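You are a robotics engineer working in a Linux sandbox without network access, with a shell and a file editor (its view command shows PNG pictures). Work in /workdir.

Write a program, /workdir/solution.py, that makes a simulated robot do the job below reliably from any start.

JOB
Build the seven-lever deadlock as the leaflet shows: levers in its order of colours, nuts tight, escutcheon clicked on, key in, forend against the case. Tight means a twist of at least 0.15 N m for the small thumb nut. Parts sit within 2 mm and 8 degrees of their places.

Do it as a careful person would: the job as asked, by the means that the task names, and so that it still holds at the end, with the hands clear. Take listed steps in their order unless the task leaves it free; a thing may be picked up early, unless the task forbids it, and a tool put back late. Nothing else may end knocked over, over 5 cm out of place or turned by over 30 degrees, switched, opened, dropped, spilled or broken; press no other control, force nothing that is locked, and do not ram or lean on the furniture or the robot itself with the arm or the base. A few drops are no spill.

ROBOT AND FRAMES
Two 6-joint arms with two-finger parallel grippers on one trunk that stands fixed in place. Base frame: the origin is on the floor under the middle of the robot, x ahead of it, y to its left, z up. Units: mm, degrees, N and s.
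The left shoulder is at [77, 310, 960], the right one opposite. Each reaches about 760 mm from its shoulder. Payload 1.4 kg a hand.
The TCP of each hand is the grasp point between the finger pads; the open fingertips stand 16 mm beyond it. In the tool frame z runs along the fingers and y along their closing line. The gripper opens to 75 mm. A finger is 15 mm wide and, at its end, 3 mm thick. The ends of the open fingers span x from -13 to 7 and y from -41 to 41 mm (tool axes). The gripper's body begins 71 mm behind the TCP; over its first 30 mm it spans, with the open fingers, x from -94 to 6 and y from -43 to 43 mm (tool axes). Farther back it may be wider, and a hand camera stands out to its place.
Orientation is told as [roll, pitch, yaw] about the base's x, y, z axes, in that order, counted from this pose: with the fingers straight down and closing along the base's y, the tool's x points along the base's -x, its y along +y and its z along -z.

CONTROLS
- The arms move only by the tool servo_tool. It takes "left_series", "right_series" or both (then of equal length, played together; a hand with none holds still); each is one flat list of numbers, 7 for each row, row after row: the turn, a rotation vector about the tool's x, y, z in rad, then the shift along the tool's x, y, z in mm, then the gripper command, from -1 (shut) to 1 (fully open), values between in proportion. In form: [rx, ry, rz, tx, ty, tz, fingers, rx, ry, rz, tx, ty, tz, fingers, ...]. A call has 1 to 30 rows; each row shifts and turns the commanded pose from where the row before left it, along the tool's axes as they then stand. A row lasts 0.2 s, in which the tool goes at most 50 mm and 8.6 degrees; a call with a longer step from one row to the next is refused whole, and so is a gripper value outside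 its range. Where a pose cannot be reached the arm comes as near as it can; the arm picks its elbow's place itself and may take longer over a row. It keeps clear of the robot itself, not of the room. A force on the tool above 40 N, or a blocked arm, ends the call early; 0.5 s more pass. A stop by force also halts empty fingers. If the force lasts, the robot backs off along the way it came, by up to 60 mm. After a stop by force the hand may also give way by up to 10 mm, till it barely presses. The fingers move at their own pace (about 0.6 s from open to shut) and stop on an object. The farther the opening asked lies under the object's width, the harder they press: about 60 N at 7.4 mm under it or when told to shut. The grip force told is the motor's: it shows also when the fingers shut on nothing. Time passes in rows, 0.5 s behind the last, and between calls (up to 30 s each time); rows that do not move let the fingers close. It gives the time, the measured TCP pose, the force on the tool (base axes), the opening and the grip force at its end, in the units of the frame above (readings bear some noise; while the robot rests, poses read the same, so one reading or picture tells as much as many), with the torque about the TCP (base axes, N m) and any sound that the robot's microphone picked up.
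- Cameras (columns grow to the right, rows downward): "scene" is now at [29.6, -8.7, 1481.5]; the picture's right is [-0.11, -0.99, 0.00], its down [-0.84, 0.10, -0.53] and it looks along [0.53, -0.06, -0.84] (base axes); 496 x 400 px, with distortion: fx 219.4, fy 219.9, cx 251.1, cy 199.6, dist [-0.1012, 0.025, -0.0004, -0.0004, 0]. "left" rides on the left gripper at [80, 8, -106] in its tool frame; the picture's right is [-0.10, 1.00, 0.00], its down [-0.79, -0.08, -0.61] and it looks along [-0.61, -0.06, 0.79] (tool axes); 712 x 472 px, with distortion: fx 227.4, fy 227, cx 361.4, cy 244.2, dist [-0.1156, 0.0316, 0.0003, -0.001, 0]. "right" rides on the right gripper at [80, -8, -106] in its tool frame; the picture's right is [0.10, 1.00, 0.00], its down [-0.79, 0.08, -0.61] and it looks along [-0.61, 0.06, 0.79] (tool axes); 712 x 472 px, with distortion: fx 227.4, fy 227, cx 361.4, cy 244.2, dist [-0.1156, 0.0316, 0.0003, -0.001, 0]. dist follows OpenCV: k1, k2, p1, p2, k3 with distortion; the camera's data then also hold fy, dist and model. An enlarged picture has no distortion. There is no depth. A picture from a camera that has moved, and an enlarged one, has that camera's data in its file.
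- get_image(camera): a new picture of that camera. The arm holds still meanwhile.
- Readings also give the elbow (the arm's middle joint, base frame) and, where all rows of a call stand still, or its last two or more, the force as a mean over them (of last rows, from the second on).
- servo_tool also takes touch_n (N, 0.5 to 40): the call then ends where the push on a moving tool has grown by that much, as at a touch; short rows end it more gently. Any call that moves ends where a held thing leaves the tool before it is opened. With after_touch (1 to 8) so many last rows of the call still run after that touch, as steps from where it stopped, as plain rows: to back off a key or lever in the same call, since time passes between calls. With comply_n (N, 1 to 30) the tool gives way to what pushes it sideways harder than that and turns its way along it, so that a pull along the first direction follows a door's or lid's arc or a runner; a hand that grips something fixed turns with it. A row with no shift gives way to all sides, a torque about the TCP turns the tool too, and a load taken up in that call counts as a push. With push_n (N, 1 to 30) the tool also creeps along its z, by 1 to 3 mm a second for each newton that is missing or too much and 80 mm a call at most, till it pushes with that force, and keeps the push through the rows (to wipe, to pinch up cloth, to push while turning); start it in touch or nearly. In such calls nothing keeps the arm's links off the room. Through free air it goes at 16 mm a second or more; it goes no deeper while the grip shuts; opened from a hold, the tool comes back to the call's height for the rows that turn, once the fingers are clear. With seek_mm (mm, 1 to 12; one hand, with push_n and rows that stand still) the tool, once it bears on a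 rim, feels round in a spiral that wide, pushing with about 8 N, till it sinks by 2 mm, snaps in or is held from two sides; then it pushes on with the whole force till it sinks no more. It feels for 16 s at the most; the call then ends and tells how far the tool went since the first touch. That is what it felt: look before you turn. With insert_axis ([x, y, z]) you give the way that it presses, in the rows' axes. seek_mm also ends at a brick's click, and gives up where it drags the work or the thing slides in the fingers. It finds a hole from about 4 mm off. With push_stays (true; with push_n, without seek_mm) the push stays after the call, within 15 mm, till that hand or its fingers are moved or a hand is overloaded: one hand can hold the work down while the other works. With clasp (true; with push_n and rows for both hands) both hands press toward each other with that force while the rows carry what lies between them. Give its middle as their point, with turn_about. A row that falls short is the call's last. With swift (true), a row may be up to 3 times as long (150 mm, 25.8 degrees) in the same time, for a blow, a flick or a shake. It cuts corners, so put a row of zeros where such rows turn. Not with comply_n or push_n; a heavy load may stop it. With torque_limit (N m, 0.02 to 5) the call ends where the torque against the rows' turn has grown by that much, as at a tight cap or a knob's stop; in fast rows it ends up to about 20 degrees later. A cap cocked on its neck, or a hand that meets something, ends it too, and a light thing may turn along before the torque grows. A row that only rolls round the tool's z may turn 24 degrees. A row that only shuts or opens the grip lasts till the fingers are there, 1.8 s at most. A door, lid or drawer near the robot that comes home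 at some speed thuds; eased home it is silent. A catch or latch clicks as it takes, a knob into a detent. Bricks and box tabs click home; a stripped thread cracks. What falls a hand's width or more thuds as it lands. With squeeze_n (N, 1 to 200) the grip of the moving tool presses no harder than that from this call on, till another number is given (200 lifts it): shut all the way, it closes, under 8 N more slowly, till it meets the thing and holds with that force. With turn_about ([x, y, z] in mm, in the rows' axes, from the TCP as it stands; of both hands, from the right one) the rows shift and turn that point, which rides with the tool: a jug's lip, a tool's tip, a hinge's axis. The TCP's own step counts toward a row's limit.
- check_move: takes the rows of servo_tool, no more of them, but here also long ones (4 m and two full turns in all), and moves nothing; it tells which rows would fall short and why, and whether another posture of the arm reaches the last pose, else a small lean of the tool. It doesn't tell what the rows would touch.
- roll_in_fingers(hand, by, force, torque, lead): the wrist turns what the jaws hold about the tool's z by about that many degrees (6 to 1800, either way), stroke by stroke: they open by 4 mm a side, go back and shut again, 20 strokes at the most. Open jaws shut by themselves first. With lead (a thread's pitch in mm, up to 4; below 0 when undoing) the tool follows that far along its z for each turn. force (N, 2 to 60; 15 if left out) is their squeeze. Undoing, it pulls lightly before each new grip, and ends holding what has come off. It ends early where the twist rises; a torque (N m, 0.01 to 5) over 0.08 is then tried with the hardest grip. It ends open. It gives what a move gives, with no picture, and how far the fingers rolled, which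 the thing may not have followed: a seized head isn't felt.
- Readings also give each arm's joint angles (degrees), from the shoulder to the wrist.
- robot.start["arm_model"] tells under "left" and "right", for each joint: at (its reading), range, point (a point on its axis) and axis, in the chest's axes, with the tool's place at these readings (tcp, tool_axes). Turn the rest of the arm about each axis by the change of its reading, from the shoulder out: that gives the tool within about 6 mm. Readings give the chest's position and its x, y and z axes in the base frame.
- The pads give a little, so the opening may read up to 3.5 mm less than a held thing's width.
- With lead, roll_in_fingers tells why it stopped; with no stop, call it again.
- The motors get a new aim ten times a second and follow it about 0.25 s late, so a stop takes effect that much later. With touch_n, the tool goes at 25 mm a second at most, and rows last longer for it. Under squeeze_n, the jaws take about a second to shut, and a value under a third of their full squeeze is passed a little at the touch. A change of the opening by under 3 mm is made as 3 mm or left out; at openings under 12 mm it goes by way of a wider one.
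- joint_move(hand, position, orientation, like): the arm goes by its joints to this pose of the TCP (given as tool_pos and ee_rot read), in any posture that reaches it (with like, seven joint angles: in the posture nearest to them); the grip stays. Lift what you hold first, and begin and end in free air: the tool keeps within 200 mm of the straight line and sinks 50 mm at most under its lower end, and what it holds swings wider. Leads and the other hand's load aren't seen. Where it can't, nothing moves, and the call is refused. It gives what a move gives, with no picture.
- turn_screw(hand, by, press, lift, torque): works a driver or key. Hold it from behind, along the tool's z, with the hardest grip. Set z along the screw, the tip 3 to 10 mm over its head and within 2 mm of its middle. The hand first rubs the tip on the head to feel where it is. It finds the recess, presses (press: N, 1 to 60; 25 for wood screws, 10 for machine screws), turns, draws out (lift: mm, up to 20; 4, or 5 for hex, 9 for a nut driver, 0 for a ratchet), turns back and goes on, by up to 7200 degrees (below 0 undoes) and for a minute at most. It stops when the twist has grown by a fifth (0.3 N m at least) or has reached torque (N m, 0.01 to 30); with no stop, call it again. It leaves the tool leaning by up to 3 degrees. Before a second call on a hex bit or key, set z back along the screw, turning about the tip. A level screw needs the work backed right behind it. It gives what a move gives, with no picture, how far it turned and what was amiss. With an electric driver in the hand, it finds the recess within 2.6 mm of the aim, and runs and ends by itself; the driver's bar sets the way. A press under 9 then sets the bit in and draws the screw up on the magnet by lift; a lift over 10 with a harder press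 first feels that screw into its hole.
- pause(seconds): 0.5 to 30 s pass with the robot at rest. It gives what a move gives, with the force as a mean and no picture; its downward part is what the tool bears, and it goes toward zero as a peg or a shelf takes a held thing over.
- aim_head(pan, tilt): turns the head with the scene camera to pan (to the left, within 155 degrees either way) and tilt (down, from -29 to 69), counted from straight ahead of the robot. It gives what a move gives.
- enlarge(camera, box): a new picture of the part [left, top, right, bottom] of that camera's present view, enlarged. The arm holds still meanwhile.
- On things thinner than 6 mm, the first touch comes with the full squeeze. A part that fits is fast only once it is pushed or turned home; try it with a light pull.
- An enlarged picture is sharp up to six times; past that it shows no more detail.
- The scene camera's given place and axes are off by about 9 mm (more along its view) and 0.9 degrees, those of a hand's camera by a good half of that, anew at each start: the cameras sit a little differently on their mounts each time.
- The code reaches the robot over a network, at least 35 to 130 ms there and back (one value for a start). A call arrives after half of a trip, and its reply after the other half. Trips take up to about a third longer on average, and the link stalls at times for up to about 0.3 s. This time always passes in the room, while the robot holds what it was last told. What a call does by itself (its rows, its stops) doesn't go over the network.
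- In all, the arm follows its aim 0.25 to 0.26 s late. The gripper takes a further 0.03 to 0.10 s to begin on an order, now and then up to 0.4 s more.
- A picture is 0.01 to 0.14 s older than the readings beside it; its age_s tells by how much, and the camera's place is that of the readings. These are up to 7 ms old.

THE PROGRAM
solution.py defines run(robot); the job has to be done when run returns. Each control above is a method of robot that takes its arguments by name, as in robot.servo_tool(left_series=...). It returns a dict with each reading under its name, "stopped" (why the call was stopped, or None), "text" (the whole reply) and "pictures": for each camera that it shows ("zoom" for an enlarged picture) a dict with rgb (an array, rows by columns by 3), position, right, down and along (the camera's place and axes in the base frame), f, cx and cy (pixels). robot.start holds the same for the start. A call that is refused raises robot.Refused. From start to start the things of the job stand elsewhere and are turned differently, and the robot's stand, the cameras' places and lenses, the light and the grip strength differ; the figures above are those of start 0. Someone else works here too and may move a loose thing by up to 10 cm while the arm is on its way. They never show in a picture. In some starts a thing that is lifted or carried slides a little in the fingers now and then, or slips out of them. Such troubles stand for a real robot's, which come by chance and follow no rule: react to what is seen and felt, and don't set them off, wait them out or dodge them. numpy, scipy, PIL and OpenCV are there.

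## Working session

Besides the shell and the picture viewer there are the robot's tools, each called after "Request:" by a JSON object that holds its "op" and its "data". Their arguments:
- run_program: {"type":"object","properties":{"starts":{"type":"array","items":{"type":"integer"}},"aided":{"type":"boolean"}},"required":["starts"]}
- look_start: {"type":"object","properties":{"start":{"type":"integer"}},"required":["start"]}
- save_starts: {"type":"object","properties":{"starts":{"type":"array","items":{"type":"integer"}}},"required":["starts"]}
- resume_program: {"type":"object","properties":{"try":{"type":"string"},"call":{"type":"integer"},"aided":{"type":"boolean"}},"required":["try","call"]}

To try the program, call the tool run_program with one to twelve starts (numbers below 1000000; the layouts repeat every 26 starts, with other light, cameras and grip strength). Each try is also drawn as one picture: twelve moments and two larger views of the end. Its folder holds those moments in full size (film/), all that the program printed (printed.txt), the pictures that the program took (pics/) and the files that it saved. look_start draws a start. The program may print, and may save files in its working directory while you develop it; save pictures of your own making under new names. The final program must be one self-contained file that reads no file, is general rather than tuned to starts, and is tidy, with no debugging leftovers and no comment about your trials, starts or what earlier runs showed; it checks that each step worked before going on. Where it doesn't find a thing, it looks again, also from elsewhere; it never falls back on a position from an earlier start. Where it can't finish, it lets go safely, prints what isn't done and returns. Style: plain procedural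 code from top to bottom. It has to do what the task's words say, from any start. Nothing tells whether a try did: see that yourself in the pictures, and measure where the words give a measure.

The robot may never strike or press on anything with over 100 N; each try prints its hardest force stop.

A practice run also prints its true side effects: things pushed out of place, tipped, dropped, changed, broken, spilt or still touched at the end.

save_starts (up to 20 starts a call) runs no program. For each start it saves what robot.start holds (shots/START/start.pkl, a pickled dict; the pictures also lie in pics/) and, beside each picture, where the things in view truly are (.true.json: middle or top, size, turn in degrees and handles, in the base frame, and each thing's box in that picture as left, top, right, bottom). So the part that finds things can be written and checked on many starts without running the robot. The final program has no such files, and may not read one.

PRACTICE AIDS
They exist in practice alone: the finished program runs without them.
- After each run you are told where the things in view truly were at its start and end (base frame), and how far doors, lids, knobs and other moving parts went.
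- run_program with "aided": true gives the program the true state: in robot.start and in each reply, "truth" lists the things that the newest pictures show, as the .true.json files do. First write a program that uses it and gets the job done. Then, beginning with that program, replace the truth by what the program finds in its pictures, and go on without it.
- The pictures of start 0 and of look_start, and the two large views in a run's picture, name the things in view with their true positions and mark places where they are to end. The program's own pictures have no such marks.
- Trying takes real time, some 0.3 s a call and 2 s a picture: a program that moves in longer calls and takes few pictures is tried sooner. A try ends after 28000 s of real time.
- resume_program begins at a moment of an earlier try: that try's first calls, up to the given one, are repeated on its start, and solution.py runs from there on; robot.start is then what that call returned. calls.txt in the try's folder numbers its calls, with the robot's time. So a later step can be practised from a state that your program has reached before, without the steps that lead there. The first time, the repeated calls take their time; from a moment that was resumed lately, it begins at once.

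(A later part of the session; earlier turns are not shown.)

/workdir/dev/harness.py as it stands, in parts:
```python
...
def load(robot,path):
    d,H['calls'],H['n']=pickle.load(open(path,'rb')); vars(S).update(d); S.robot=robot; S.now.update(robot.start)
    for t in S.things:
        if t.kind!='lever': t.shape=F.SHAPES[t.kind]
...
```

```bash
cd /workdir/dev && cat grasp.py fit.py job.py harness.py ../solution.py
```

```text
from look import *

# ---------------------------------------------------------------- choosing a grip and picking up
# For each kind: where the fingers go (x, y, height of their tips), the axis that they close along, the width there, and a cost.
GRIPS = {
    "guide": [(0, 0, 12, "x", 16, 0), (0, 0, 12, "y", 18, 0)],
    "slide": [(-5.5, 0, 11, "x", 4.9, 0), (-5.5, 0, 11, "y", 4.9, 2), (47, 0, 3, "y", 25.6, 1)],
    "lever": [(0, -2.5, -2, "x", 62, 0), (-8, 0, -2, "y", 24, 2), (23, 0, -2, "y", 24, 4)],
    "cover": [(0, 0, -1.5, "y", 58, 0), (-15, 0, -1.5, "y", 58, 1), (15, 0, -1.5, "y", 58, 1)],
    "nut": [(0, 0, 3, "round", 20.5, 0)],
    "escutcheon": [(0, 0, 5, "x", 21.6, 0), (0, 0, 5, "y", 26.6, 1)],
    "key": [(0, 0, 52, "x", 3.7, 0)],
    "forend": [(0, -38, 20, "x", 4, 0), (0, 38, 20, "x", 4, 2)],
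}
CLOSING = {"x": (90, -90), "y": (0, 180), "round": range(0, 360, 30)}
TIP_CORNERS = np.array([(-12.9, 0, 7), (-5.6, 0, 15.2), (-3, 0, 16), (5, 0, 16), (6.2, 0, 15.2)])
DROP = {"lever": 9.0, "cover": 4.0, "slide": 3.0, "nut": 8.0}    # how far above its seat a part may be let go
SQUEEZE = 40.0
HOVER = 35.0


def grips_of(thing, tilts):
    """The ways to hold a thing: the tool's pose in its frame, the width and a cost."""
    grips = []
    for x, y, tip, axis, width, cost in GRIPS[thing.kind]:
        for yaw in CLOSING[axis]:
            for lean in (0, -10, -17, -24, -31, -38, -45, 12, 25, 40):
                for tilt in tilts:
                    G = pose(R=rot((0, 0, yaw)) @ FINGERS_DOWN @ rot((tilt, 0, 0)) @ rot((0, lean, 0))) @ flat(-0.4, 0, -10)
                    low = tip - apply(G, TIP_CORNERS)[:, 2].min() - width / 2 * abs(np.tan(np.radians(tilt)))
                    awkward = 0.04 * abs(lean) + 0.01 * max(abs(lean) - 20, 0) ** 2 + 0.8 * abs(tilt)
                    grips.append(SimpleNamespace(pose=shifted(G, (x, y, low)), width=width / np.cos(np.radians(tilt)), cost=cost + awkward))
    return grips


def reach_cost(side, poses):
    room = min(inverse(side, T)[1] for T in poses)
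    return np.inf if room < 5 else 0.4 * max(14 - room, 0)


def pick_cost(side, grip, P, maps):
    """What speaks against taking a thing at P with that grip, and the opening for it."""
    T = P @ grip.pose
    cost = reach_cost(side, (T, shifted(T, (0, 0, HOVER))))
    if cost < np.inf:
        for spare, more in ((18, 0), (12, 1), (9, 3)):
            opening = min(grip.width + spare, 75)
            if min(hand_room(maps[0], T, opening, "near"), hand_room(maps[1], T, grip.width, "tight")) > 0.3:
                return cost + more, opening
    return np.inf, 0


def way_in(thing):
    """The direction from a part's seat to where it comes free."""
    return thing.seat[:3, 0 if thing.kind == "forend" else 2]


def release_height(maps, T, width):
    """How far above its seat a part has to be let go for the fingers to have room."""
    return max(-min(hand_room(maps, T, width + spare, "tight") for spare in (0, 3)), 0)


def seat_cost(side, grip, thing, maps):
    """What speaks against seating a thing with that grip, and the seat, turned as is best where it is round."""
    best = (np.inf, thing.seat)
    for yaw in CLOSING["round"] if thing.kind == "nut" else (0,):
        seat = thing.seat @ flat(yaw=yaw)
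        T = seat @ grip.pose
        entry = shifted(T, way_in(thing) * (thing.clear + 4))
        cost = reach_cost(side, (T, entry, shifted(entry, (0, 0, 15))))
        if cost < best[0]:
            drop = release_height(maps, T, grip.width)
            tight = max(-hand_room(maps, T, grip.width + 3, "near") - drop, 0)
            if drop < DROP.get(thing.kind, 0.5):
                best = min(best, (cost + 0.8 * drop + 0.1 * min(tight, 20), seat), key=lambda option: option[0])
    return best


def free_spots(thing, top):
    """Places on the bare top where the thing and a hand would have room, those near the lock first."""
    size = np.linalg.norm(corners(thing.shape, np.eye(4))[:, :2], axis=1).max()
    room = cv2.distanceTransform(np.uint8(top[::4, ::4] == 0), cv2.DIST_L2, 3) * 4 * CELL
    spots = [np.array([x, y]) for x in range(260, 600, 25) for y in range(-300, 301, 25)]
    spots = [p for p in spots if room[tuple(((p - MAP_LOW) / CELL / 4).astype(int)[::-1])] > size + 20]
    return sorted(spots, key=lambda p: np.linalg.norm(p - (370, thing.seat[1, 3])))[:40]


def plan_for(thing):
    """The best grip that takes the thing to its seat, or else to a spot from which another grip does."""
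    maps = (height_maps(), height_maps(thing))
    for tilts in ((0,), (0, -8, 8, -16, 16)):
        picks, seats = [], []
        for side in SIGN:
            for grip in grips_of(thing, tilts):
                (here, opening), (there, seat) = pick_cost(side, grip, thing.pose, maps), seat_cost(side, grip, thing, maps[1])
                plan = SimpleNamespace(side=side, grip=grip, opening=opening, seat=seat, spot=None, here=here + grip.cost, there=there)
                picks += [plan] * bool(here < np.inf)
                seats += [plan] * bool(there < np.inf)
        direct = [plan for plan in picks if plan.there < np.inf]
        if direct:
            return min(direct, key=lambda plan: plan.here + plan.there + (plan.side != S.working))
    if thing.kind in ("key", "forend"):
        return None
    picks, seats = sorted(picks, key=lambda plan: plan.here)[:40], sorted(seats, key=lambda plan: plan.there + plan.grip.cost)[:12]
    options = []
    for spot in free_spots(thing, maps[1]["tight"]):
        for yaw in range(0, 360, 15):
            P = flat(*spot, TABLE, yaw)
            onward = min((plan.there + plan.grip.cost + reach_cost(plan.side, [P @ plan.grip.pose]) for plan in seats), default=np.inf)
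            for plan in picks if onward < np.inf else ():
                T = P @ plan.grip.pose
                cost = onward + plan.here + reach_cost(plan.side, (T, shifted(T, (0, 0, HOVER))))
                if cost < np.inf and hand_room(maps[1], shifted(T, (0, 0, 12)), plan.opening, "wide") > 0:
                    options.append((cost, P, plan))
                    break
    if not options:
        return None
    _, spot, plan = min(options, key=lambda option: option[0])
    plan.spot = spot
    return plan


def holds(side, width):
    return width - 4.5 < S.now[side + "_opening"] < width + 3 and S.now[side + "_opening"] > 0.8


def pick(thing, plan):
    """Takes the thing as planned; False where it is not where the plan has it, or was not caught."""
    side, expected = plan.side, thing.pose
    S.arms[side].opening = plan.opening
    travel(side, shifted(thing.pose @ plan.grip.pose, (0, 0, HOVER)))
    if not locate(side, thing):
        raise Stuck("not found")
    mm, degrees = gap(expected, thing.pose)
    if mm > 6 or degrees > 8:
        return False
    T = thing.pose @ plan.grip.pose
    move(side, shifted(T, (0, 0, 14)), within=2.0)
    move(side, T, 3, within=1.3)
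    note("at grip", inv(T) @ hand(side))
    S.in_hand = inv(hand(side)) @ thing.pose
    set_jaws(side, 0, SQUEEZE)
    note("gripped", S.now[side + "_opening"], plan.grip.width)
    if not holds(side, plan.grip.width):
        set_jaws(side, plan.opening)
        move(side, shifted(T, (0, 0, HOVER)))
        return False
    S.in_hand = shifted(S.in_hand, (0, (inv(plan.grip.pose) - S.in_hand)[1, 3], 0))
    rise = 30 if thing.kind == "key" else 16
    if thing.stand is not None:
        S.stands.append(placed(thing.stand, thing.pose))
    S.held, thing.stand = thing, None
    move(side, shifted(hand(side), (0, 0, rise)), 4)
    return find_in_hand(side, look(side, corners(thing.shape, hand(side) @ S.in_hand, 10)))
from grasp import *

# ---------------------------------------------------------------- putting parts in


def off_seat(side, thing):
    """How far the held part is from its seat along the way in, and its greatest miss across that way."""
    own = corners(thing.shape, np.eye(4))[:4] * (0.7, 0.7, 1) if thing.kind != "nut" else np.zeros((1, 3))
    miss = apply(hand(side) @ S.in_hand, own) - apply(thing.seat, own)
    along = miss @ way_in(thing)
    return along.mean(), np.linalg.norm(miss - np.outer(along, way_in(thing)), axis=1).max()


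def hand_for(thing, distance):
    """The hand's pose that has the held part so far from its seat."""
    return shifted(thing.seat, way_in(thing) * distance) @ inv(S.in_hand)


def sight_held(side):
    view = look_at_lock(side)
    return view is not None and find_in_hand(side, view)


def peck(side, thing, aim, depth):
    """Brings the held part up to its way in, always from the same side, and on to depth before aim; gives the arm's miss."""
    def at(distance):
        return inverse(side, shifted(aim, way_in(thing) * distance) @ inv(S.in_hand))[0]

    start, entry = at(thing.clear + 4.5), at(thing.clear)
    aside = np.where(start - entry < -0.05, -1, 1) * (0.4, 0, 0, 0, 0.3, 1.0)
    goals = [start + aside * s for s in (0, 0.5, 1, 1, 0.5, 0, 0)]
    glide(side, goals + [at(d) for d in np.linspace(thing.clear + 4.5, depth, 8)[1:]], free=False)
    return hand(side) @ S.in_hand


def feed_in(side, thing):
    """Tries the held part at its way in, correcting each try by the last, till it enters."""
    lead, turn, way = np.zeros(3), 0.0, way_in(thing)
    across = np.delete(thing.seat[:3, :3], 0 if thing.kind == "forend" else 2, 1)
    for k in range(16):
        spiral = 0.4 * np.sqrt(max(k - 3, 0)) * across @ (np.cos(2.4 * k), np.sin(2.4 * k))
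        aim = pose(thing.seat[:3, 3] + spiral + lead, rot(way * turn) @ thing.seat[:3, :3])
        depth = thing.clear + (-6 if k else 2)
        P = peck(side, thing, aim, depth)
        miss = P[:3, 3] - thing.seat[:3, 3] - spiral
        lead -= 0.8 * (miss - way * (miss @ way - (0 if k else miss @ way - depth)))
        turn -= 0.8 * rotvec(P[:3, :3] @ thing.seat[:3, :3].T) @ way
        if not sight_held(side):
            return False
        note("peck", k, off_seat(side, thing)[0] - thing.clear, inv(thing.seat) @ hand(side) @ S.in_hand, lead, S.now[side + "_wrist_force"])
        if k and off_seat(side, thing)[0] < thing.clear - 2.2:
            return True
    return False


def wiggle(side, thing, start, end, radius):
    """Takes the held part from start to end along its way in, circling and twisting a little so that it finds its fit."""
    rows = 28 if radius else 6
    across = np.delete(thing.seat[:3, :3], 0 if thing.kind == "forend" else 2, 1)
    stop = thing.seat[:3, 0] * 3.0 * (thing.kind == "slide")
    goals = []
    for k in range(1, rows + 1):
        size = radius * min(k / 22, (rows - k) / 3, 1)
        centre = thing.seat[:3, 3] + stop + way_in(thing) * (start + (end - start) * min(k / 5, 1))
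        P = pose(centre + size * across @ (np.cos(k * 0.9), np.sin(k * 0.9)), rot(way_in(thing) * 0.6 * size * np.sin(k * 0.55)) @ thing.seat[:3, :3])
        goals.append(inverse(side, P @ inv(S.in_hand))[0])
    return glide(side, goals, free=False)


def sink(side, thing, goal):
    """Lowers the held part under a light push till it is no farther than goal from its seat; False where it sticks."""
    stalls, after = 0, off_seat(side, thing)[0]
    while after > goal + 1.2:
        if stalls and after < min(goal + 3.5, DROP.get(thing.kind, 0)):
            break
        if stalls == 3:
            return False
        before = after
        wiggle(side, thing, before, max(before - 9, goal - 4), (0, 3, 6)[stalls])
        after, miss = off_seat(side, thing)
        note("sink", stalls, before, after, miss, S.now[side + "_wrist_force"])
        stalls = 0 if after < before - 4 else stalls + 1
    return True


def let_go(side, width, maps):
    """Takes the load off, opens as far as there is room, and lifts the hand clear."""
    T = hand(side)
    glide(side, [joints(side)] * 2, free=False)
    room = hand_room(maps, T, width + 3, "tight")
    spare = max(s for s in (3, 5, 8, 12) if hand_room(maps, T, width + s + 1.5 * (s > 3), "tight") >= min(room, 0) or s == 3)
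    set_jaws(side, width + spare)
    S.held = None
    move(side, shifted(T, (0, 0, 30)), 4)


def check_seated(side, thing):
    """Looks whether the part lies in its seat, and notes its pose."""
    set_jaws(side, 75)
    thing.pose = thing.seat
    view = look_at_lock(side)
    guess = inv(view["pose"]) @ thing.seat
    T, score = refine(view, looks(thing), guess, guess, (2, 2, 2, 1.5, 1.5, 1.5), screens(view, near(thing.seat[:3, 3], thing), side))
    note("seated", thing, score, inv(guess) @ T)
    thing.built = True


def put_in(side, thing, width):
    maps = height_maps()
    travel(side, shifted(hand_for(thing, thing.clear + 4), (0, 0, 6)))
    for _ in range(4):
        if not (sight_held(side) and feed_in(side, thing)):
            raise Stuck("lost it")
        goal = release_height(maps, hand_for(thing, 0), width)
        if sink(side, thing, goal):
            break
        move(side, shifted(hand(side), way_in(thing) * (thing.clear + 3 - off_seat(side, thing)[0])), 3)
    else:
        raise Stuck("does not go in")
    note("before release", goal, off_seat(side, thing))
    let_go(side, width, maps)
    check_seated(side, thing)


def install(thing):
    for _ in range(5):
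        plan = plan_for(thing)
        if plan is None:
            raise Stuck("no grip")
        note("plan", thing, plan.side, plan.grip.pose, tilt_of(plan.grip.pose @ pose(R=FINGERS_DOWN)), plan.here, plan.there, plan.opening, plan.spot)
        if pick(thing, plan):
            thing.seat = plan.seat
            return put_in(plan.side, thing, plan.grip.width)


def press(side, force, point, ahead=3.0):
    """Leans on what the hand touches at the point with a force (N), then eases off; True where a click was heard."""
    start = hand(side)
    goal = inverse(side, shifted(start, ahead * force / np.linalg.norm(force)))[0]
    load = load_angles(side, force, point)
    glide(side, [goal] * 14, False, np.outer(np.r_[eased(11), 1, 1, 1], load))
    click = "click" in S.now["text"]
    note("press", force, S.now[side + "_wrist_force"], (hand(side) - start)[:3, 3], gap(hand(side), start)[1], click)
    glide(side, [joints(side)] * 7, False, np.outer(1 - eased(7), load))
    return click or "click" in S.now["text"]


def stroke_for(nut):
    """The arm, and the poses of its longest clockwise stroke round a nut."""
    maps, best = height_maps(nut), (0, None, None)
    for side in SIGN:
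        for lean in (0, -15, -30, -45, 15, 30):
            G = pose(R=FINGERS_DOWN @ rot((0, lean, 0))) @ flat(-0.4, 0, -10)
            G = shifted(G, (0, 0, 5 - apply(G, TIP_CORNERS)[:, 2].min()))
            run = []
            for yaw in range(180, -181, -10):
                T = flat(*nut.seat[:3, 3], yaw) @ G
                free = reach_cost(side, (T, shifted(T, (0, 0, 20)))) < 2.5 and hand_room(maps, T, 40, "near") > 2
                run = run[-15:] + [T] if free else []
                worth = len(run) - 0.06 * abs(lean) + 3 * (side == S.working) * (len(run) > 8)
                if len(run) > 3 and worth > best[0]:
                    best = (worth, side, run)
    return best[1:]


def twist_on(side):
    """The clockwise twist about the vertical (N m) that the wrist exerts."""
    arm = S.arms[side]
    torque = STIFFNESS * np.radians(arm.aim - arm.bias - arm.way * FRICTION - read_joints(side))
    return -np.linalg.solve(jacobian(side, joints(side))[3:, 3:].T, torque[3:])[2]
from fit import *

# ---------------------------------------------------------------- the job


def begin(robot):
    S.robot, S.now = robot, dict(robot.start)
    S.things, S.stands, S.held, S.in_hand, S.working = [], [], None, None, None
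    pictures = robot.start["pictures"]
    S.lenses = {name: {"f": p["f"], "cx": p["cx"], "cy": p["cy"], "dist": p["dist"], "size": np.array(p["rgb"].shape[1::-1], float)}
                for name, p in pictures.items()}
    S.arms = {side: SimpleNamespace(offset=np.zeros(6), usual=np.zeros(6), bias=np.zeros(6), way=np.zeros(6), opening=75.0, lost=False,
                                    mount=inv(read_pose(S.now, side)) @ camera_pose(pictures[side])) for side in SIGN}
    for side in SIGN:
        anchor(side)
    for side in sorted(SIGN, key=lambda side: -S.now[side + "_tool_pos"][1] * SIGN[side]):
        S.working = side
        park()
    command("aim_head", pan=0, tilt=56)
    S.head = camera_pose(command("get_image", camera="scene")["pictures"]["scene"])


def prepare():
    S.colours = read_leaflet()
    view = survey()
    for side in SIGN:
        find_fingers(side)
    calibrate(view)


def build_order():
    """The parts in the leaflet's order, each with its seat in the lock's frame and how far from the seat it comes free."""
    levers = of_kind("lever")
    order = linear_sum_assignment(colour_gaps(S.colours, [lever.colour for lever in levers]))[1]
    steps = [(of_kind("guide")[0], flat(*POCKET, FLOOR), 4.0), (of_kind("slide")[0], flat(13.5, PIVOT[1], FLOOR), PIVOT_TOP - FLOOR)]
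    for k, i in enumerate(order):
        z = FLOOR + TAIL + k * LEVER
        steps.append((levers[i], flat(PIVOT[0] + 23, PIVOT[1], z), PIVOT_TOP - z))
    steps.append((of_kind("cover")[0], flat(z=RIM), STUD_TOP - RIM))
    steps += [(nut, flat(*stud, RIM + COVER), STUD_TOP - RIM - COVER) for nut, stud in zip(of_kind("nut"), STUDS)]
    steps.append((of_kind("escutcheon")[0], flat(*POCKET, RIM + COVER - 4), 4.0))
    steps.append((of_kind("key")[0], flat(POCKET[0], POCKET[1] + 3.45, FLOOR), RIM + COVER + 8 - FLOOR))
    steps.append((of_kind("forend")[0], flat(52, 0, 18.5), 17.0))
    for thing, seat, clear in steps:
        thing.seat, thing.clear = of_kind("case")[0].pose @ seat, clear
    return [thing for thing, _, _ in steps]
import sys,pickle,time,traceback,os,json; sys.path.insert(0,'/workdir/dev')
import numpy as np, cv2
import full as F
from full import S
np.set_printoptions(precision=1,suppress=True,linewidth=200)
H=dict(calls=0,n=0,view=None,depth=0); LOG=open('log.txt','w'); os.makedirs('v',exist_ok=True); T0=time.time()
def fmt(x):
    if isinstance(x,np.ndarray) and x.shape==(4,4): return f"[{x[0,3]:.1f} {x[1,3]:.1f} {x[2,3]:.1f}|{' '.join(f'{a:.1f}' for a in F.rotvec(x[:3,:3]))}]"
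    if isinstance(x,(float,np.floating)): return f'{x:.2f}'
    if hasattr(x,'kind'): return x.kind
    if isinstance(x,(tuple,list)): return '('+' '.join(fmt(a) for a in x[:8])+')'
    if isinstance(x,dict): return '{}'
    return str(x)
def note(*a): print(f"{H['calls']} {S.now['time_s']:.0f}s v{H['n']}",*[fmt(x) for x in a],file=LOG,flush=True)
F.note=note
def overlay(view,shape,T,screens,im,col):
    X,al=F.edge_points(shape,*F.outline(view,shape,T,screens,step=4))
    if not len(X): return
    P,uv,n=F.project_edges(view,T,X,al); off,w=F.nearest_edges(view,uv,n,1.0)
    for p,ww in zip(uv,w): cv2.circle(im,(int(p[0]*16),int(p[1]*16)),12,col if ww>0.3 else (255,0,0),-1,cv2.LINE_AA,4)
def flush():
    v=H['view']; H['view']=None
    if v is None: return
    im=(255*(v['rgb']/255.)**.7).astype(np.uint8)
    fits=v.get('fits',{})
    if v['name']=='scene' and v['size'][0]>1000:
        for t in S.things: overlay(v,t.shape,F.inv(v['pose'])@t.pose if t.kind!='leaflet' else t.seen,None,im,(0,255,255))
    else:
        for k,(sh,T,scr,s) in enumerate(fits.values()):
            overlay(v,sh,T,scr,im,[(0,255,255),(255,255,0),(255,0,255)][k%3]); cv2.putText(im,f'{s:.2f}',(80+50*k,14),0,.5,(255,255,0),1)
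    cv2.imwrite(f"v/{v['n']}.jpg",im[...,::-1])
    pickle.dump({**{k:v[k] for k in('f','c','pose','name','hand','opening')},'png':cv2.imencode('.jpg',v['rgb'],[1,97])[1],'fits':[(len(sh['ends']),T,s) for sh,T,scr,s in fits.values()],'held':v['held']},open(f"v/{v['n']}.pkl",'wb'))
def viewer(f):
    def g(*a,**k):
        flush(); v=f(*a,**k); H['n']+=1; v['n']=H['n']; H['view']=v; s=v['name']
        v['hand']=F.hand(s) if s!='scene' else None; v['opening']=S.now.get(s+'_opening'); v['held']=S.held and S.held.kind; return v
    return g
F.look=viewer(F.look); F.top_view=viewer(F.top_view)
_refine=F.refine
def refine(view,shape,T,prior,spread,screens=None,*a,**k):
    T,s=_refine(view,shape,T,prior,spread,screens,*a,**k); d=view.setdefault('fits',{}); key=len(shape['ends'])
    if key not in d or s>d[key][3]: d[key]=(shape,T,screens,s)
    return T,s
F.refine=refine
_command=F.command
def command(control,**a):
    H['calls']+=1; r=_command(control,**a)
    ex=[l for l in r['text'].split('\n') if not l.startswith(('left_','right_','chest','head','time')) and 'allow a turn' not in l and l.strip()]
    if r.get('stopped') or (ex and control not in('enlarge','get_image')): note('!',control,r.get('stopped'),' / '.join(ex)[:300])
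    return r
F.command=command
def save(name):
    d={k:v for k,v in vars(S).items() if k!='robot'}; d['now']={k:v for k,v in S.now.items() if k not in('pictures','truth')}
    pickle.dump((d,H['calls'],H['n']),open(f"cp_{H['calls']}.pkl",'wb')); note('CHECKPOINT',name,f'real {time.time()-T0:.0f}')
def load(robot,path):
    d,H['calls'],H['n']=pickle.load(open(path,'rb')); vars(S).update(d); S.robot=robot; S.now.update(robot.start)
    for t in S.things:
        if t.kind!='lever': t.shape=F.SHAPES[t.kind]
def guard(f):
    def run(robot):
        try: f(robot)
        except Exception: print(traceback.format_exc()[-900:]); LOG.write(traceback.format_exc())
        flush(); LOG.flush()
    return run
GL=[]
_glide=F.glide
def glide(side,goals,free=True,extra=0.0):
    arm=S.arms[side]; q0=F.joints(side); a0=arm.aim.copy(); b0=arm.bias.copy(); r=_glide(side,goals,free,extra); q1=F.joints(side)
    with open('glide.txt','a') as f, np.printoptions(precision=2,floatmode='fixed',sign=' '):
        print(H['calls'],side[0],len(goals),'F' if free else 'C','want',goals[-1]-q0,'err',q1-goals[-1],'lag',arm.aim-F.read_joints(side),'mm',(F.hand(side)-F.forward(side,goals[-1]))[:3,3].round(1),'f',np.array(S.now[side+'_wrist_force']).round(0),file=f)
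    return r
F.glide=glide
def photo(n=3,sides=('left','right'),dist=60):
    case=F.of_kind('case')[0]
    for side in sides:
        maps=F.height_maps(); opts=F.viewpoints(side,F.apply(case.pose,(0,0,40)),maps,dist); vis=[]
        for _ in range(min(n,len(opts))):
            sp=[min([np.linalg.norm(q-v) for v in vis],default=-abs(q[5])) for q in opts]; vis.append(opts[int(np.argmax(sp))])
            S.arms[side].opening=75; F.travel(side,F.forward(side,vis[-1]),20); F.look_at_lock(side)
import sys; sys.path.insert(0,'/workdir/dev')
from harness import *
def on_stud(t):
    plan=F.plan_for(t); side=plan.side; note(side,plan.grip.pose,plan.here,plan.there)
    note(F.pick(t,plan)); t.seat=plan.seat
    F.travel(side,F.shifted(F.hand_for(t,t.clear+4),(0,0,6))); F.sight_held(side); F.feed_in(side,t)
    for k in range(2):
        d=F.off_seat(side,t)[0]; F.wiggle(side,t,d,d-6,0); note('down',F.off_seat(side,t),S.now[side+'_wrist_force'])
    return side,plan
@guard
def run(robot):
    load(robot,'/workdir/runs/017_start4/cp_75.pkl'); S.order=F.build_order()
    for t in S.things:
        if t.kind=='cover': t.stand=F.STANDS['cover'][1]
    for t in (S.order[1],S.order[9]):
        F.install(t); save(t.kind)
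    t=S.order[10]; side,plan=on_stud(t); d=F.off_seat(side,t)[0]
    F.let_go(side,plan.grip.width,F.height_maps()); t.pose=F.shifted(t.seat,(0,0,d)); save('nut on')
    side,run=F.stroke_for(t); note(side,len(run),run[0],run[-1]); S.arms[side].opening=40
    F.travel(side,F.shifted(run[0],(0,0,20))); F.look_at_lock(side); F.move(side,run[0],3,within=1.5)
    n=0
    for k in range(20):
        v=F.look_at_lock(side); g=F.inv(v['pose'])@t.pose
        T,s=F.refine(v,t.shape,g,g,(.3,.3,.01,.5,.5,3),F.screens(v,[],side)); t.pose=v['pose']@T
        sq=(10,10,15,25,40,60,200)[n]
        F.set_jaws(side,0,sq); z0=F.hand(side)[2,3]
        qs=[F.inverse(side,F.shifted(F.blend(a,b,s),(0,0,-2.5)))[0] for a,b in zip(run,run[1:]) for s in (0.7,)]+[F.inverse(side,F.shifted(run[-1],(0,0,-2.5)))[0]]
        F.glide(side,qs,False); tw=F.twist_on(side)
        note('stroke',k,'h',t.pose[2,3]-t.seat[2,3],s,'sq',sq,S.now[side+'_gripper_force'],'dz',F.hand(side)[2,3]-z0,'twist',tw,S.now[side+'_moment'],S.now[side+'_wrist_force'],S.now[side+'_opening'])
        F.glide(side,[F.joints(side)]*2,False); F.set_jaws(side,40); F.glide(side,[F.inverse(side,T)[0] for T in run[::-1]])
        if tw>0.1 or n: n+=1
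        if n==7: break
    print(list(S.now))
```

```bash
cd /workdir; ls runs | tail -5; ls runs/022_start4; cat runs/022_start4/log.txt | cut -c1-260; cat dev/lg.sh; cat dev/v.py; tail -5 runs/022_start4/calls.txt | cut -c1-200
```

```text
018_start4
019_start4
020_start4
021_start4
022_start4
calls.txt
film
film.png
glide.txt
log.txt
pics
printed.txt
solution.py
v
75 132s v23 plan slide right [49.5 0.0 19.3|-0.0 -168.0 -0.0] 12.00 2.46 3.06 43.60 None
77 139s v24 locate slide (0.86) [0.8 0.0 3.6|-0.0 0.3 0.6]
80 147s v24 at grip [-0.2 -0.9 -0.3|0.2 -0.2 0.2]
81 148s v24 gripped 25.50 25.60
82 150s v24 ! servo_tool stopped in row 6 (right hand): the held thing left the tool; the commanded pose is now the measured one stopped in row 6 (right hand): the held thing left the tool; the commanded pose is now the measured one
83 150s v25 in hand slide 0.38 [-0.8 0.1 -2.3|0.3 0.6 -1.1]
88 165s v26 lock 0.76 [-0.9 -1.8 -1.6|-0.1 0.2 0.2]
88 165s v26 in hand slide 0.28 [-0.2 0.1 2.4|-0.1 0.9 0.4]
Traceback (most recent call last):
  File "/workdir/dev/harness.py", line 61, in run
    try: f(robot)
         ~^^^^^^^
  File "solution.py", line 16, in run
    F.install(t); save(t.kind)
    ~~~~~~~~~^^^
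  File "/workdir/dev/full.py", line 1391, in install
    return put_in(plan.side, thing, plan.grip.width)
  File "/workdir/dev/full.py", line 1371, in put_in
    raise Stuck("lost it")
full.Stuck: lost it
#!/bin/bash
# lg.sh RUN [grep -v pattern]
f=$(ls -d /workdir/runs/*${1/_/_start})/log.txt
grep -vE "${2:- lock | in hand }" $f | cut -d' ' -f1,3- | cut -c1-${3:-130}
import sys,cv2,glob; sys.path.insert(0,'/workdir/dev')
from vw import sheet
# v.py RUN_START cols scale ids...
r=glob.glob(f"/workdir/runs/*{sys.argv[1].replace('_','_start')}")[0]; ids=[]
for a in sys.argv[4:]: ids+=list(range(int(a.split('-')[0]),int(a.split('-')[-1])+1))
sheet([cv2.imread(f'{r}/v/{i}.jpg')[...,::-1] for i in ids],int(sys.argv[2]),sc=float(sys.argv[3]),labels=ids)
84 151.9 s servo_tool
85 152.7 s joint_move
86 159.7 s servo_tool
87 164.6 s servo_tool
88 164.7 s enlarge
```

```bash
cd /workdir; ls; ls shots | head -40; python3 - <<'E'
import json,glob
f=sorted(glob.glob('/workdir/shots/4/pics/*scene*.true.json'))[0]
d=json.load(open(f))
for t in (d if isinstance(d,list) else d.get('things',d)):
    print(json.dumps(t)[:330])
E
```

```text
dev
mont.py
pics
runs
shots
show_truth.py
solution.py
start0
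0
1
10
11
12
13
14
15
16
17
18
19
2
3
4
5
6
7
8
9
{"name": "deadlock slide", "centre": [294.0, 26.0, 751.0], "size": [107.0, 26.0, 23.0], "yaw": 102.0, "tilt": 0, "foot_top_z": [740.0, 763.0], "box": [223, 243, 264, 256]}
{"name": "key guide", "centre": [452.0, -313.0, 751.0], "size": [16.0, 18.0, 22.0], "yaw": 174.0, "tilt": 0, "foot_top_z": [740.0, 762.0], "box": [355, 198, 364, 207]}
{"name": "deadlock lever", "centre": [365.0, 241.0, 759.0], "size": [62.0, 24.0, 3.0], "yaw": 179.0, "tilt": 0, "foot_top_z": [758.0, 761.0], "box": [163, 208, 175, 229]}
{"name": "deadlock lever", "centre": [513.0, 305.0, 759.0], "size": [62.0, 24.0, 3.0], "yaw": -177.0, "tilt": 0, "foot_top_z": [758.0, 761.0], "box": [153, 167, 162, 184]}
{"name": "deadlock lever", "centre": [371.0, 357.0, 759.0], "size": [62.0, 24.0, 3.0], "yaw": 178.0, "tilt": 0, "foot_top_z": [758.0, 761.0], "box": [124, 205, 136, 225]}
{"name": "deadlock lever", "centre": [526.0, 190.0, 759.0], "size": [62.0, 24.0, 3.0], "yaw": -172.0, "tilt": 0, "foot_top_z": [758.0, 761.0], "box": [191, 165, 199, 182]}
{"name": "deadlock lever", "centre": [362.0, 183.0, 759.0], "size": [62.0, 24.0, 3.0], "yaw": 174.0, "tilt": 0, "foot_top_z": [758.0, 761.0], "box": [182, 211, 195, 232]}
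{"name": "deadlock lever", "centre": [368.0, 299.0, 759.0], "size": [62.0, 24.0, 3.0], "yaw": 178.0, "tilt": 0, "foot_top_z": [758.0, 761.0], "box": [142, 207, 155, 227]}
{"name": "deadlock lever", "centre": [520.0, 247.0, 759.0], "size": [62.0, 24.0, 3.0], "yaw": -172.0, "tilt": 0, "foot_top_z": [758.0, 761.0], "box": [173, 166, 181, 183]}
{"name": "deadlock cover", "centre": [344.0, -174.0, 760.0], "size": [100.0, 58.0, 4.0], "yaw": -121.0, "tilt": 0, "foot_top_z": [758.0, 762.0], "box": [297, 217, 336, 250]}
{"name": "deadlock key", "centre": [538.0, -81.0, 781.0], "size": [6.0, 26.0, 70.0], "yaw": -104.0, "tilt": 0, "foot_top_z": [746.0, 816.0], "box": [282, 161, 286, 174]}
{"name": "deadlock forend", "centre": [547.0, -292.0, 763.0], "size": [4.0, 88.0, 34.0], "yaw": -98.0, "tilt": 0, "foot_top_z": [746.0, 780.0]}
{"name": "small thumb nut", "centre": [262.0, -148.0, 745.0], "size": [21.0, 21.0, 11.0], "yaw": -124.0, "tilt": 0, "foot_top_z": [740.0, 751.0], "box": [304, 258, 312, 267]}
{"name": "small thumb nut", "centre": [476.0, -383.0, 745.0], "size": [21.0, 21.0, 11.0], "yaw": -64.0, "tilt": 0, "foot_top_z": [740.0, 751.0], "box": [376, 194, 384, 201]}
{"name": "keyhole escutcheon", "centre": [373.0, -308.0, 746.0], "size": [22.0, 27.0, 12.0], "yaw": -67.0, "tilt": 0, "foot_top_z": [740.0, 752.0], "box": [356, 222, 367, 232]}
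{"name": "cover rest", "centre": [344.0, -174.0, 749.0], "size": [70.0, 54.0, 18.0], "yaw": -121.0, "tilt": 0, "foot_top_z": [740.0, 758.0], "box": [300, 221, 331, 250]}
```

```bash
cd /workdir; python3 dev/v.py 22_4 3 1 24-26; python3 - <<'E'
import json,glob
f=sorted(glob.glob('/workdir/shots/4/pics/*scene*.true.json'))[0]
d=json.load(open(f))
for t in (d if isinstance(d,list) else d.get('things',d))[16:]:
    print(json.dumps(t)[:330])
E
```

```text
(no output)
```

View /workdir/pics/m.png

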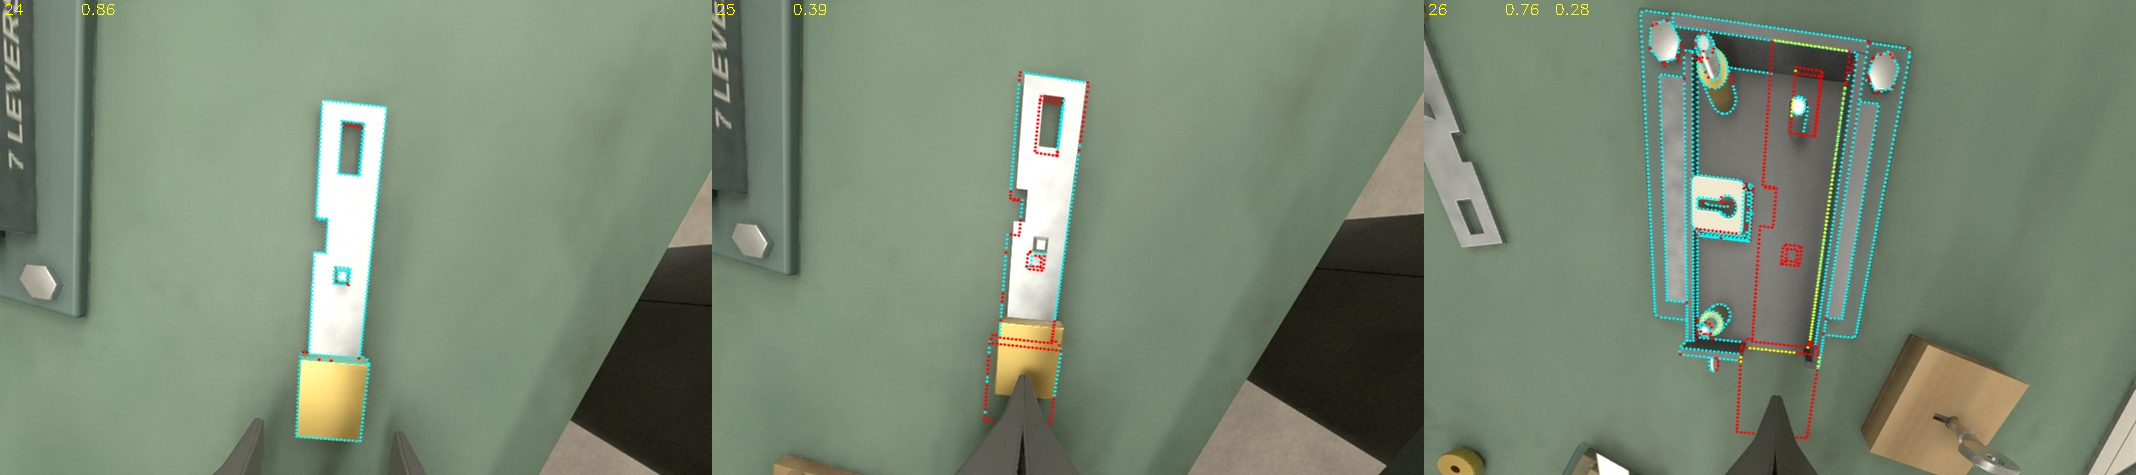

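```bash
cd /workdir/runs; grep -h -E " locate | plan slide| gripped" 01[0-9]_*/log.txt 02*/log.txt | grep -E "locate|slide" | cut -d' ' -f4- | awk '{print}' | sort | cut -c1-90 | head -60
```

```text
locate cover (0.55 0.47) [-0.3 0.1 -2.5|0.0 -0.5 0.2]
locate guide (0.93 0.65) [2.8 -1.1 -1.8|-0.1 -0.2 4.8]
locate guide (0.93 0.66) [2.3 -0.2 -1.5|-0.1 -0.2 4.7]
locate guide (0.93 0.66) [2.5 0.0 -1.5|-0.1 -0.1 4.8]
locate guide (0.93 0.67) [2.4 -0.1 -1.5|-0.1 -0.2 4.8]
locate guide (0.94 0.65) [2.4 -0.2 -1.7|-0.1 -0.2 4.8]
locate lever (0.60) [-0.1 -1.0 -2.4|-0.2 0.0 0.4]
locate lever (0.65) [-0.9 -0.6 -1.8|-0.2 0.1 0.6]
locate lever (0.65) [0.3 0.1 -2.7|-0.2 0.1 1.0]
locate lever (0.66) [0.3 0.5 -2.9|-0.2 0.1 1.3]
locate lever (0.69) [-0.7 1.8 -1.4|-0.1 0.0 -0.5]
locate lever (0.71) [-1.6 -0.4 -0.8|-0.0 0.1 -0.2]
locate lever (0.72) [0.2 1.3 -2.8|-0.2 0.0 -0.2]
locate lever (0.73) [0.2 1.9 -3.0|-0.2 0.1 -0.1]
locate lever (0.73) [0.3 1.2 -2.8|-0.2 0.1 -0.2]
locate lever (0.73) [0.3 1.6 -2.9|-0.2 0.1 -0.2]
locate nut (0.64) [-2.3 -0.5 -1.5|-0.0 0.4 0.3]
locate slide (0.70) [1.9 0.5 2.2|0.0 0.0 0.6]
locate slide (0.73) [1.2 0.0 2.2|0.0 -0.1 0.6]
locate slide (0.86) [0.8 0.0 3.6|-0.0 0.3 0.6]
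locate slide (0.86) [1.0 0.1 3.4|-0.0 0.3 0.6]
plan slide right [49.5 0.0 19.3|-0.0 -168.0 -0.0] 12.00 2.46 3.06 43.60 None
plan slide right [49.5 0.0 19.3|-0.0 -168.0 -0.0] 12.00 2.46 3.06 43.60 None
plan slide right [49.5 0.0 19.3|-0.0 -168.0 -0.0] 12.00 2.46 3.06 43.60 None
plan slide right [49.5 0.0 19.3|-0.0 -168.0 -0.0] 12.00 2.46 3.06 43.60 None
```

```bash
cd /workdir/dev; cat s3.py; cat p1.py; cat build.py; ls ../runs | tr '\n' ' '
```

```text
from look import *
from dbg import *
import pickle,time,sys
import look as LK
ims=[]
for n in map(int,sys.argv[1:]):
    E=pics(f'005_start{n}'); v=make_view(stitch([e['pic'] for e in E[1:] if e['tag'] in('tile',)],1300.)); S.things=[]
    LK.top_view=lambda:v
    survey(); print(n,[(t.kind[:3],round(float(t.score),2)) for t in S.things])
    if not of_kind('leaflet'): continue
    lv=make_view([e for e in E[1:] if e['tag']=='leaflet'][0]['pic']); LK.look=lambda *a:lv
    c,_,T,s=read_leaflet(); G=colour_gaps(c,[t.colour for t in of_kind('lever')]); i,j=linear_sum_assignment(G); print('   ',round(s,2),G[i,j],of_kind('leaflet')[0].pose[:3,3])
    im=rectify(lv,T@SHEET,(-210,210,150,275),3,grid=0,g=1)
    for k in range(2,9):
        for x,y in [(55.0 + 0.9 * a, 77.6 - 0.42 * a) for a in (-3,3)]:
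            x+=PANEL_X+PANEL_W*(k%6); y+=PANEL_Y+PANEL_H*(2-k//6); im[int((275-y)*3),int((x+210)*3)]=(0,255,0)
    ims.append(im)
sheet(ims[:3],1)
import pickle,sys,time,numpy as np,full as F
from full import S,SimpleNamespace as NS
np.set_printoptions(precision=1,suppress=True,linewidth=200)
L=pickle.load(open('layouts.pkl','rb'))
NM={'deadlock slide':'slide','key guide':'guide','keyhole escutcheon':'escutcheon','deadlock lever':'lever','small thumb nut':'nut','deadlock cover':'cover','deadlock key':'key','deadlock forend':'forend'}
for n in map(int,sys.argv[1:]):
    cx,cy=L[n]['case'] if n!=18 else (541,-100)
    S.things=[NS(kind='case',shape=F.SHAPES['case'],stand=None,built=True,pose=F.flat(cx,cy,740,-90))]; S.stands=[]; S.held=None; S.working=None
    for t in L[n]['things']:
        k=NM.get(t['name'])
        if k: S.things.append(NS(kind=k,shape=F.SHAPES[k],stand=F.STANDS[k][1] if k in F.STANDS else None,built=False,pose=F.flat(*t['centre'][:2],t['foot_top_z'][0],t['yaw']),colour=np.zeros(3)))
    S.colours=np.zeros((7,3)); o=[]; t0=time.time()
    for t in F.build_order():
        p=F.plan_for(t)
        if p is None: o.append(t.kind[:3]+':NONE')
        else:
            z=p.grip.pose[:3,:3]; o.append(f"{t.kind[:3]}:{p.side[0]}{np.degrees(np.arctan2(-z[0,1],z[1,1])):.0f}/{np.degrees(np.arcsin(z[2,0]))*1:.0f}/{p.here+(p.there if p.spot is None else 0):.0f}"+('S' if p.spot is not None else '')); S.working=p.side
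        if t.stand is not None: S.stands.append(F.placed(t.stand,t.pose))
        t.pose=t.seat; t.stand=None; t.built=True
    print(n,*o,f'{time.time()-t0:.0f}s')
import re
head='''"""Builds the seven-lever deadlock as its leaflet shows.

Things are found by fitting their shapes to the edges in the cameras' pictures. The arms' errors are learnt
from pictures of the case, and each part is lined up with its place by the camera of the hand that holds it.
"""
from types import SimpleNamespace

import cv2
import numpy as np
from scipy.optimize import least_squares, linear_sum_assignment
from scipy.spatial.transform import Rotation
'''
import os
out=head
for m in ('kin','shape','parts','see','act','plan','look','grasp','fit','job'):
    if os.path.exists(f'/workdir/dev/{m}.py'):
        s=open(f'/workdir/dev/{m}.py').read(); out+='\n\n'+s[s.index('# ------'):].rstrip()+'\n'
open('/workdir/dev/full.py','w').write(out); print(out.count('\n'),'lines')
002_start0 003_start11 004_start0 005_start0 005_start1 005_start2 005_start3 005_start4 005_start5 005_start6 005_start7 005_start8 005_start9 006_start4 007_start4 008_start4 009_start4 010_start0 010_start3 011_start1 011_start4 012_start4 013_start4 014_start4 015_start4 016_start4 017_start4 018_start4 019_start4 020_start4 021_start4 022_start4 
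```

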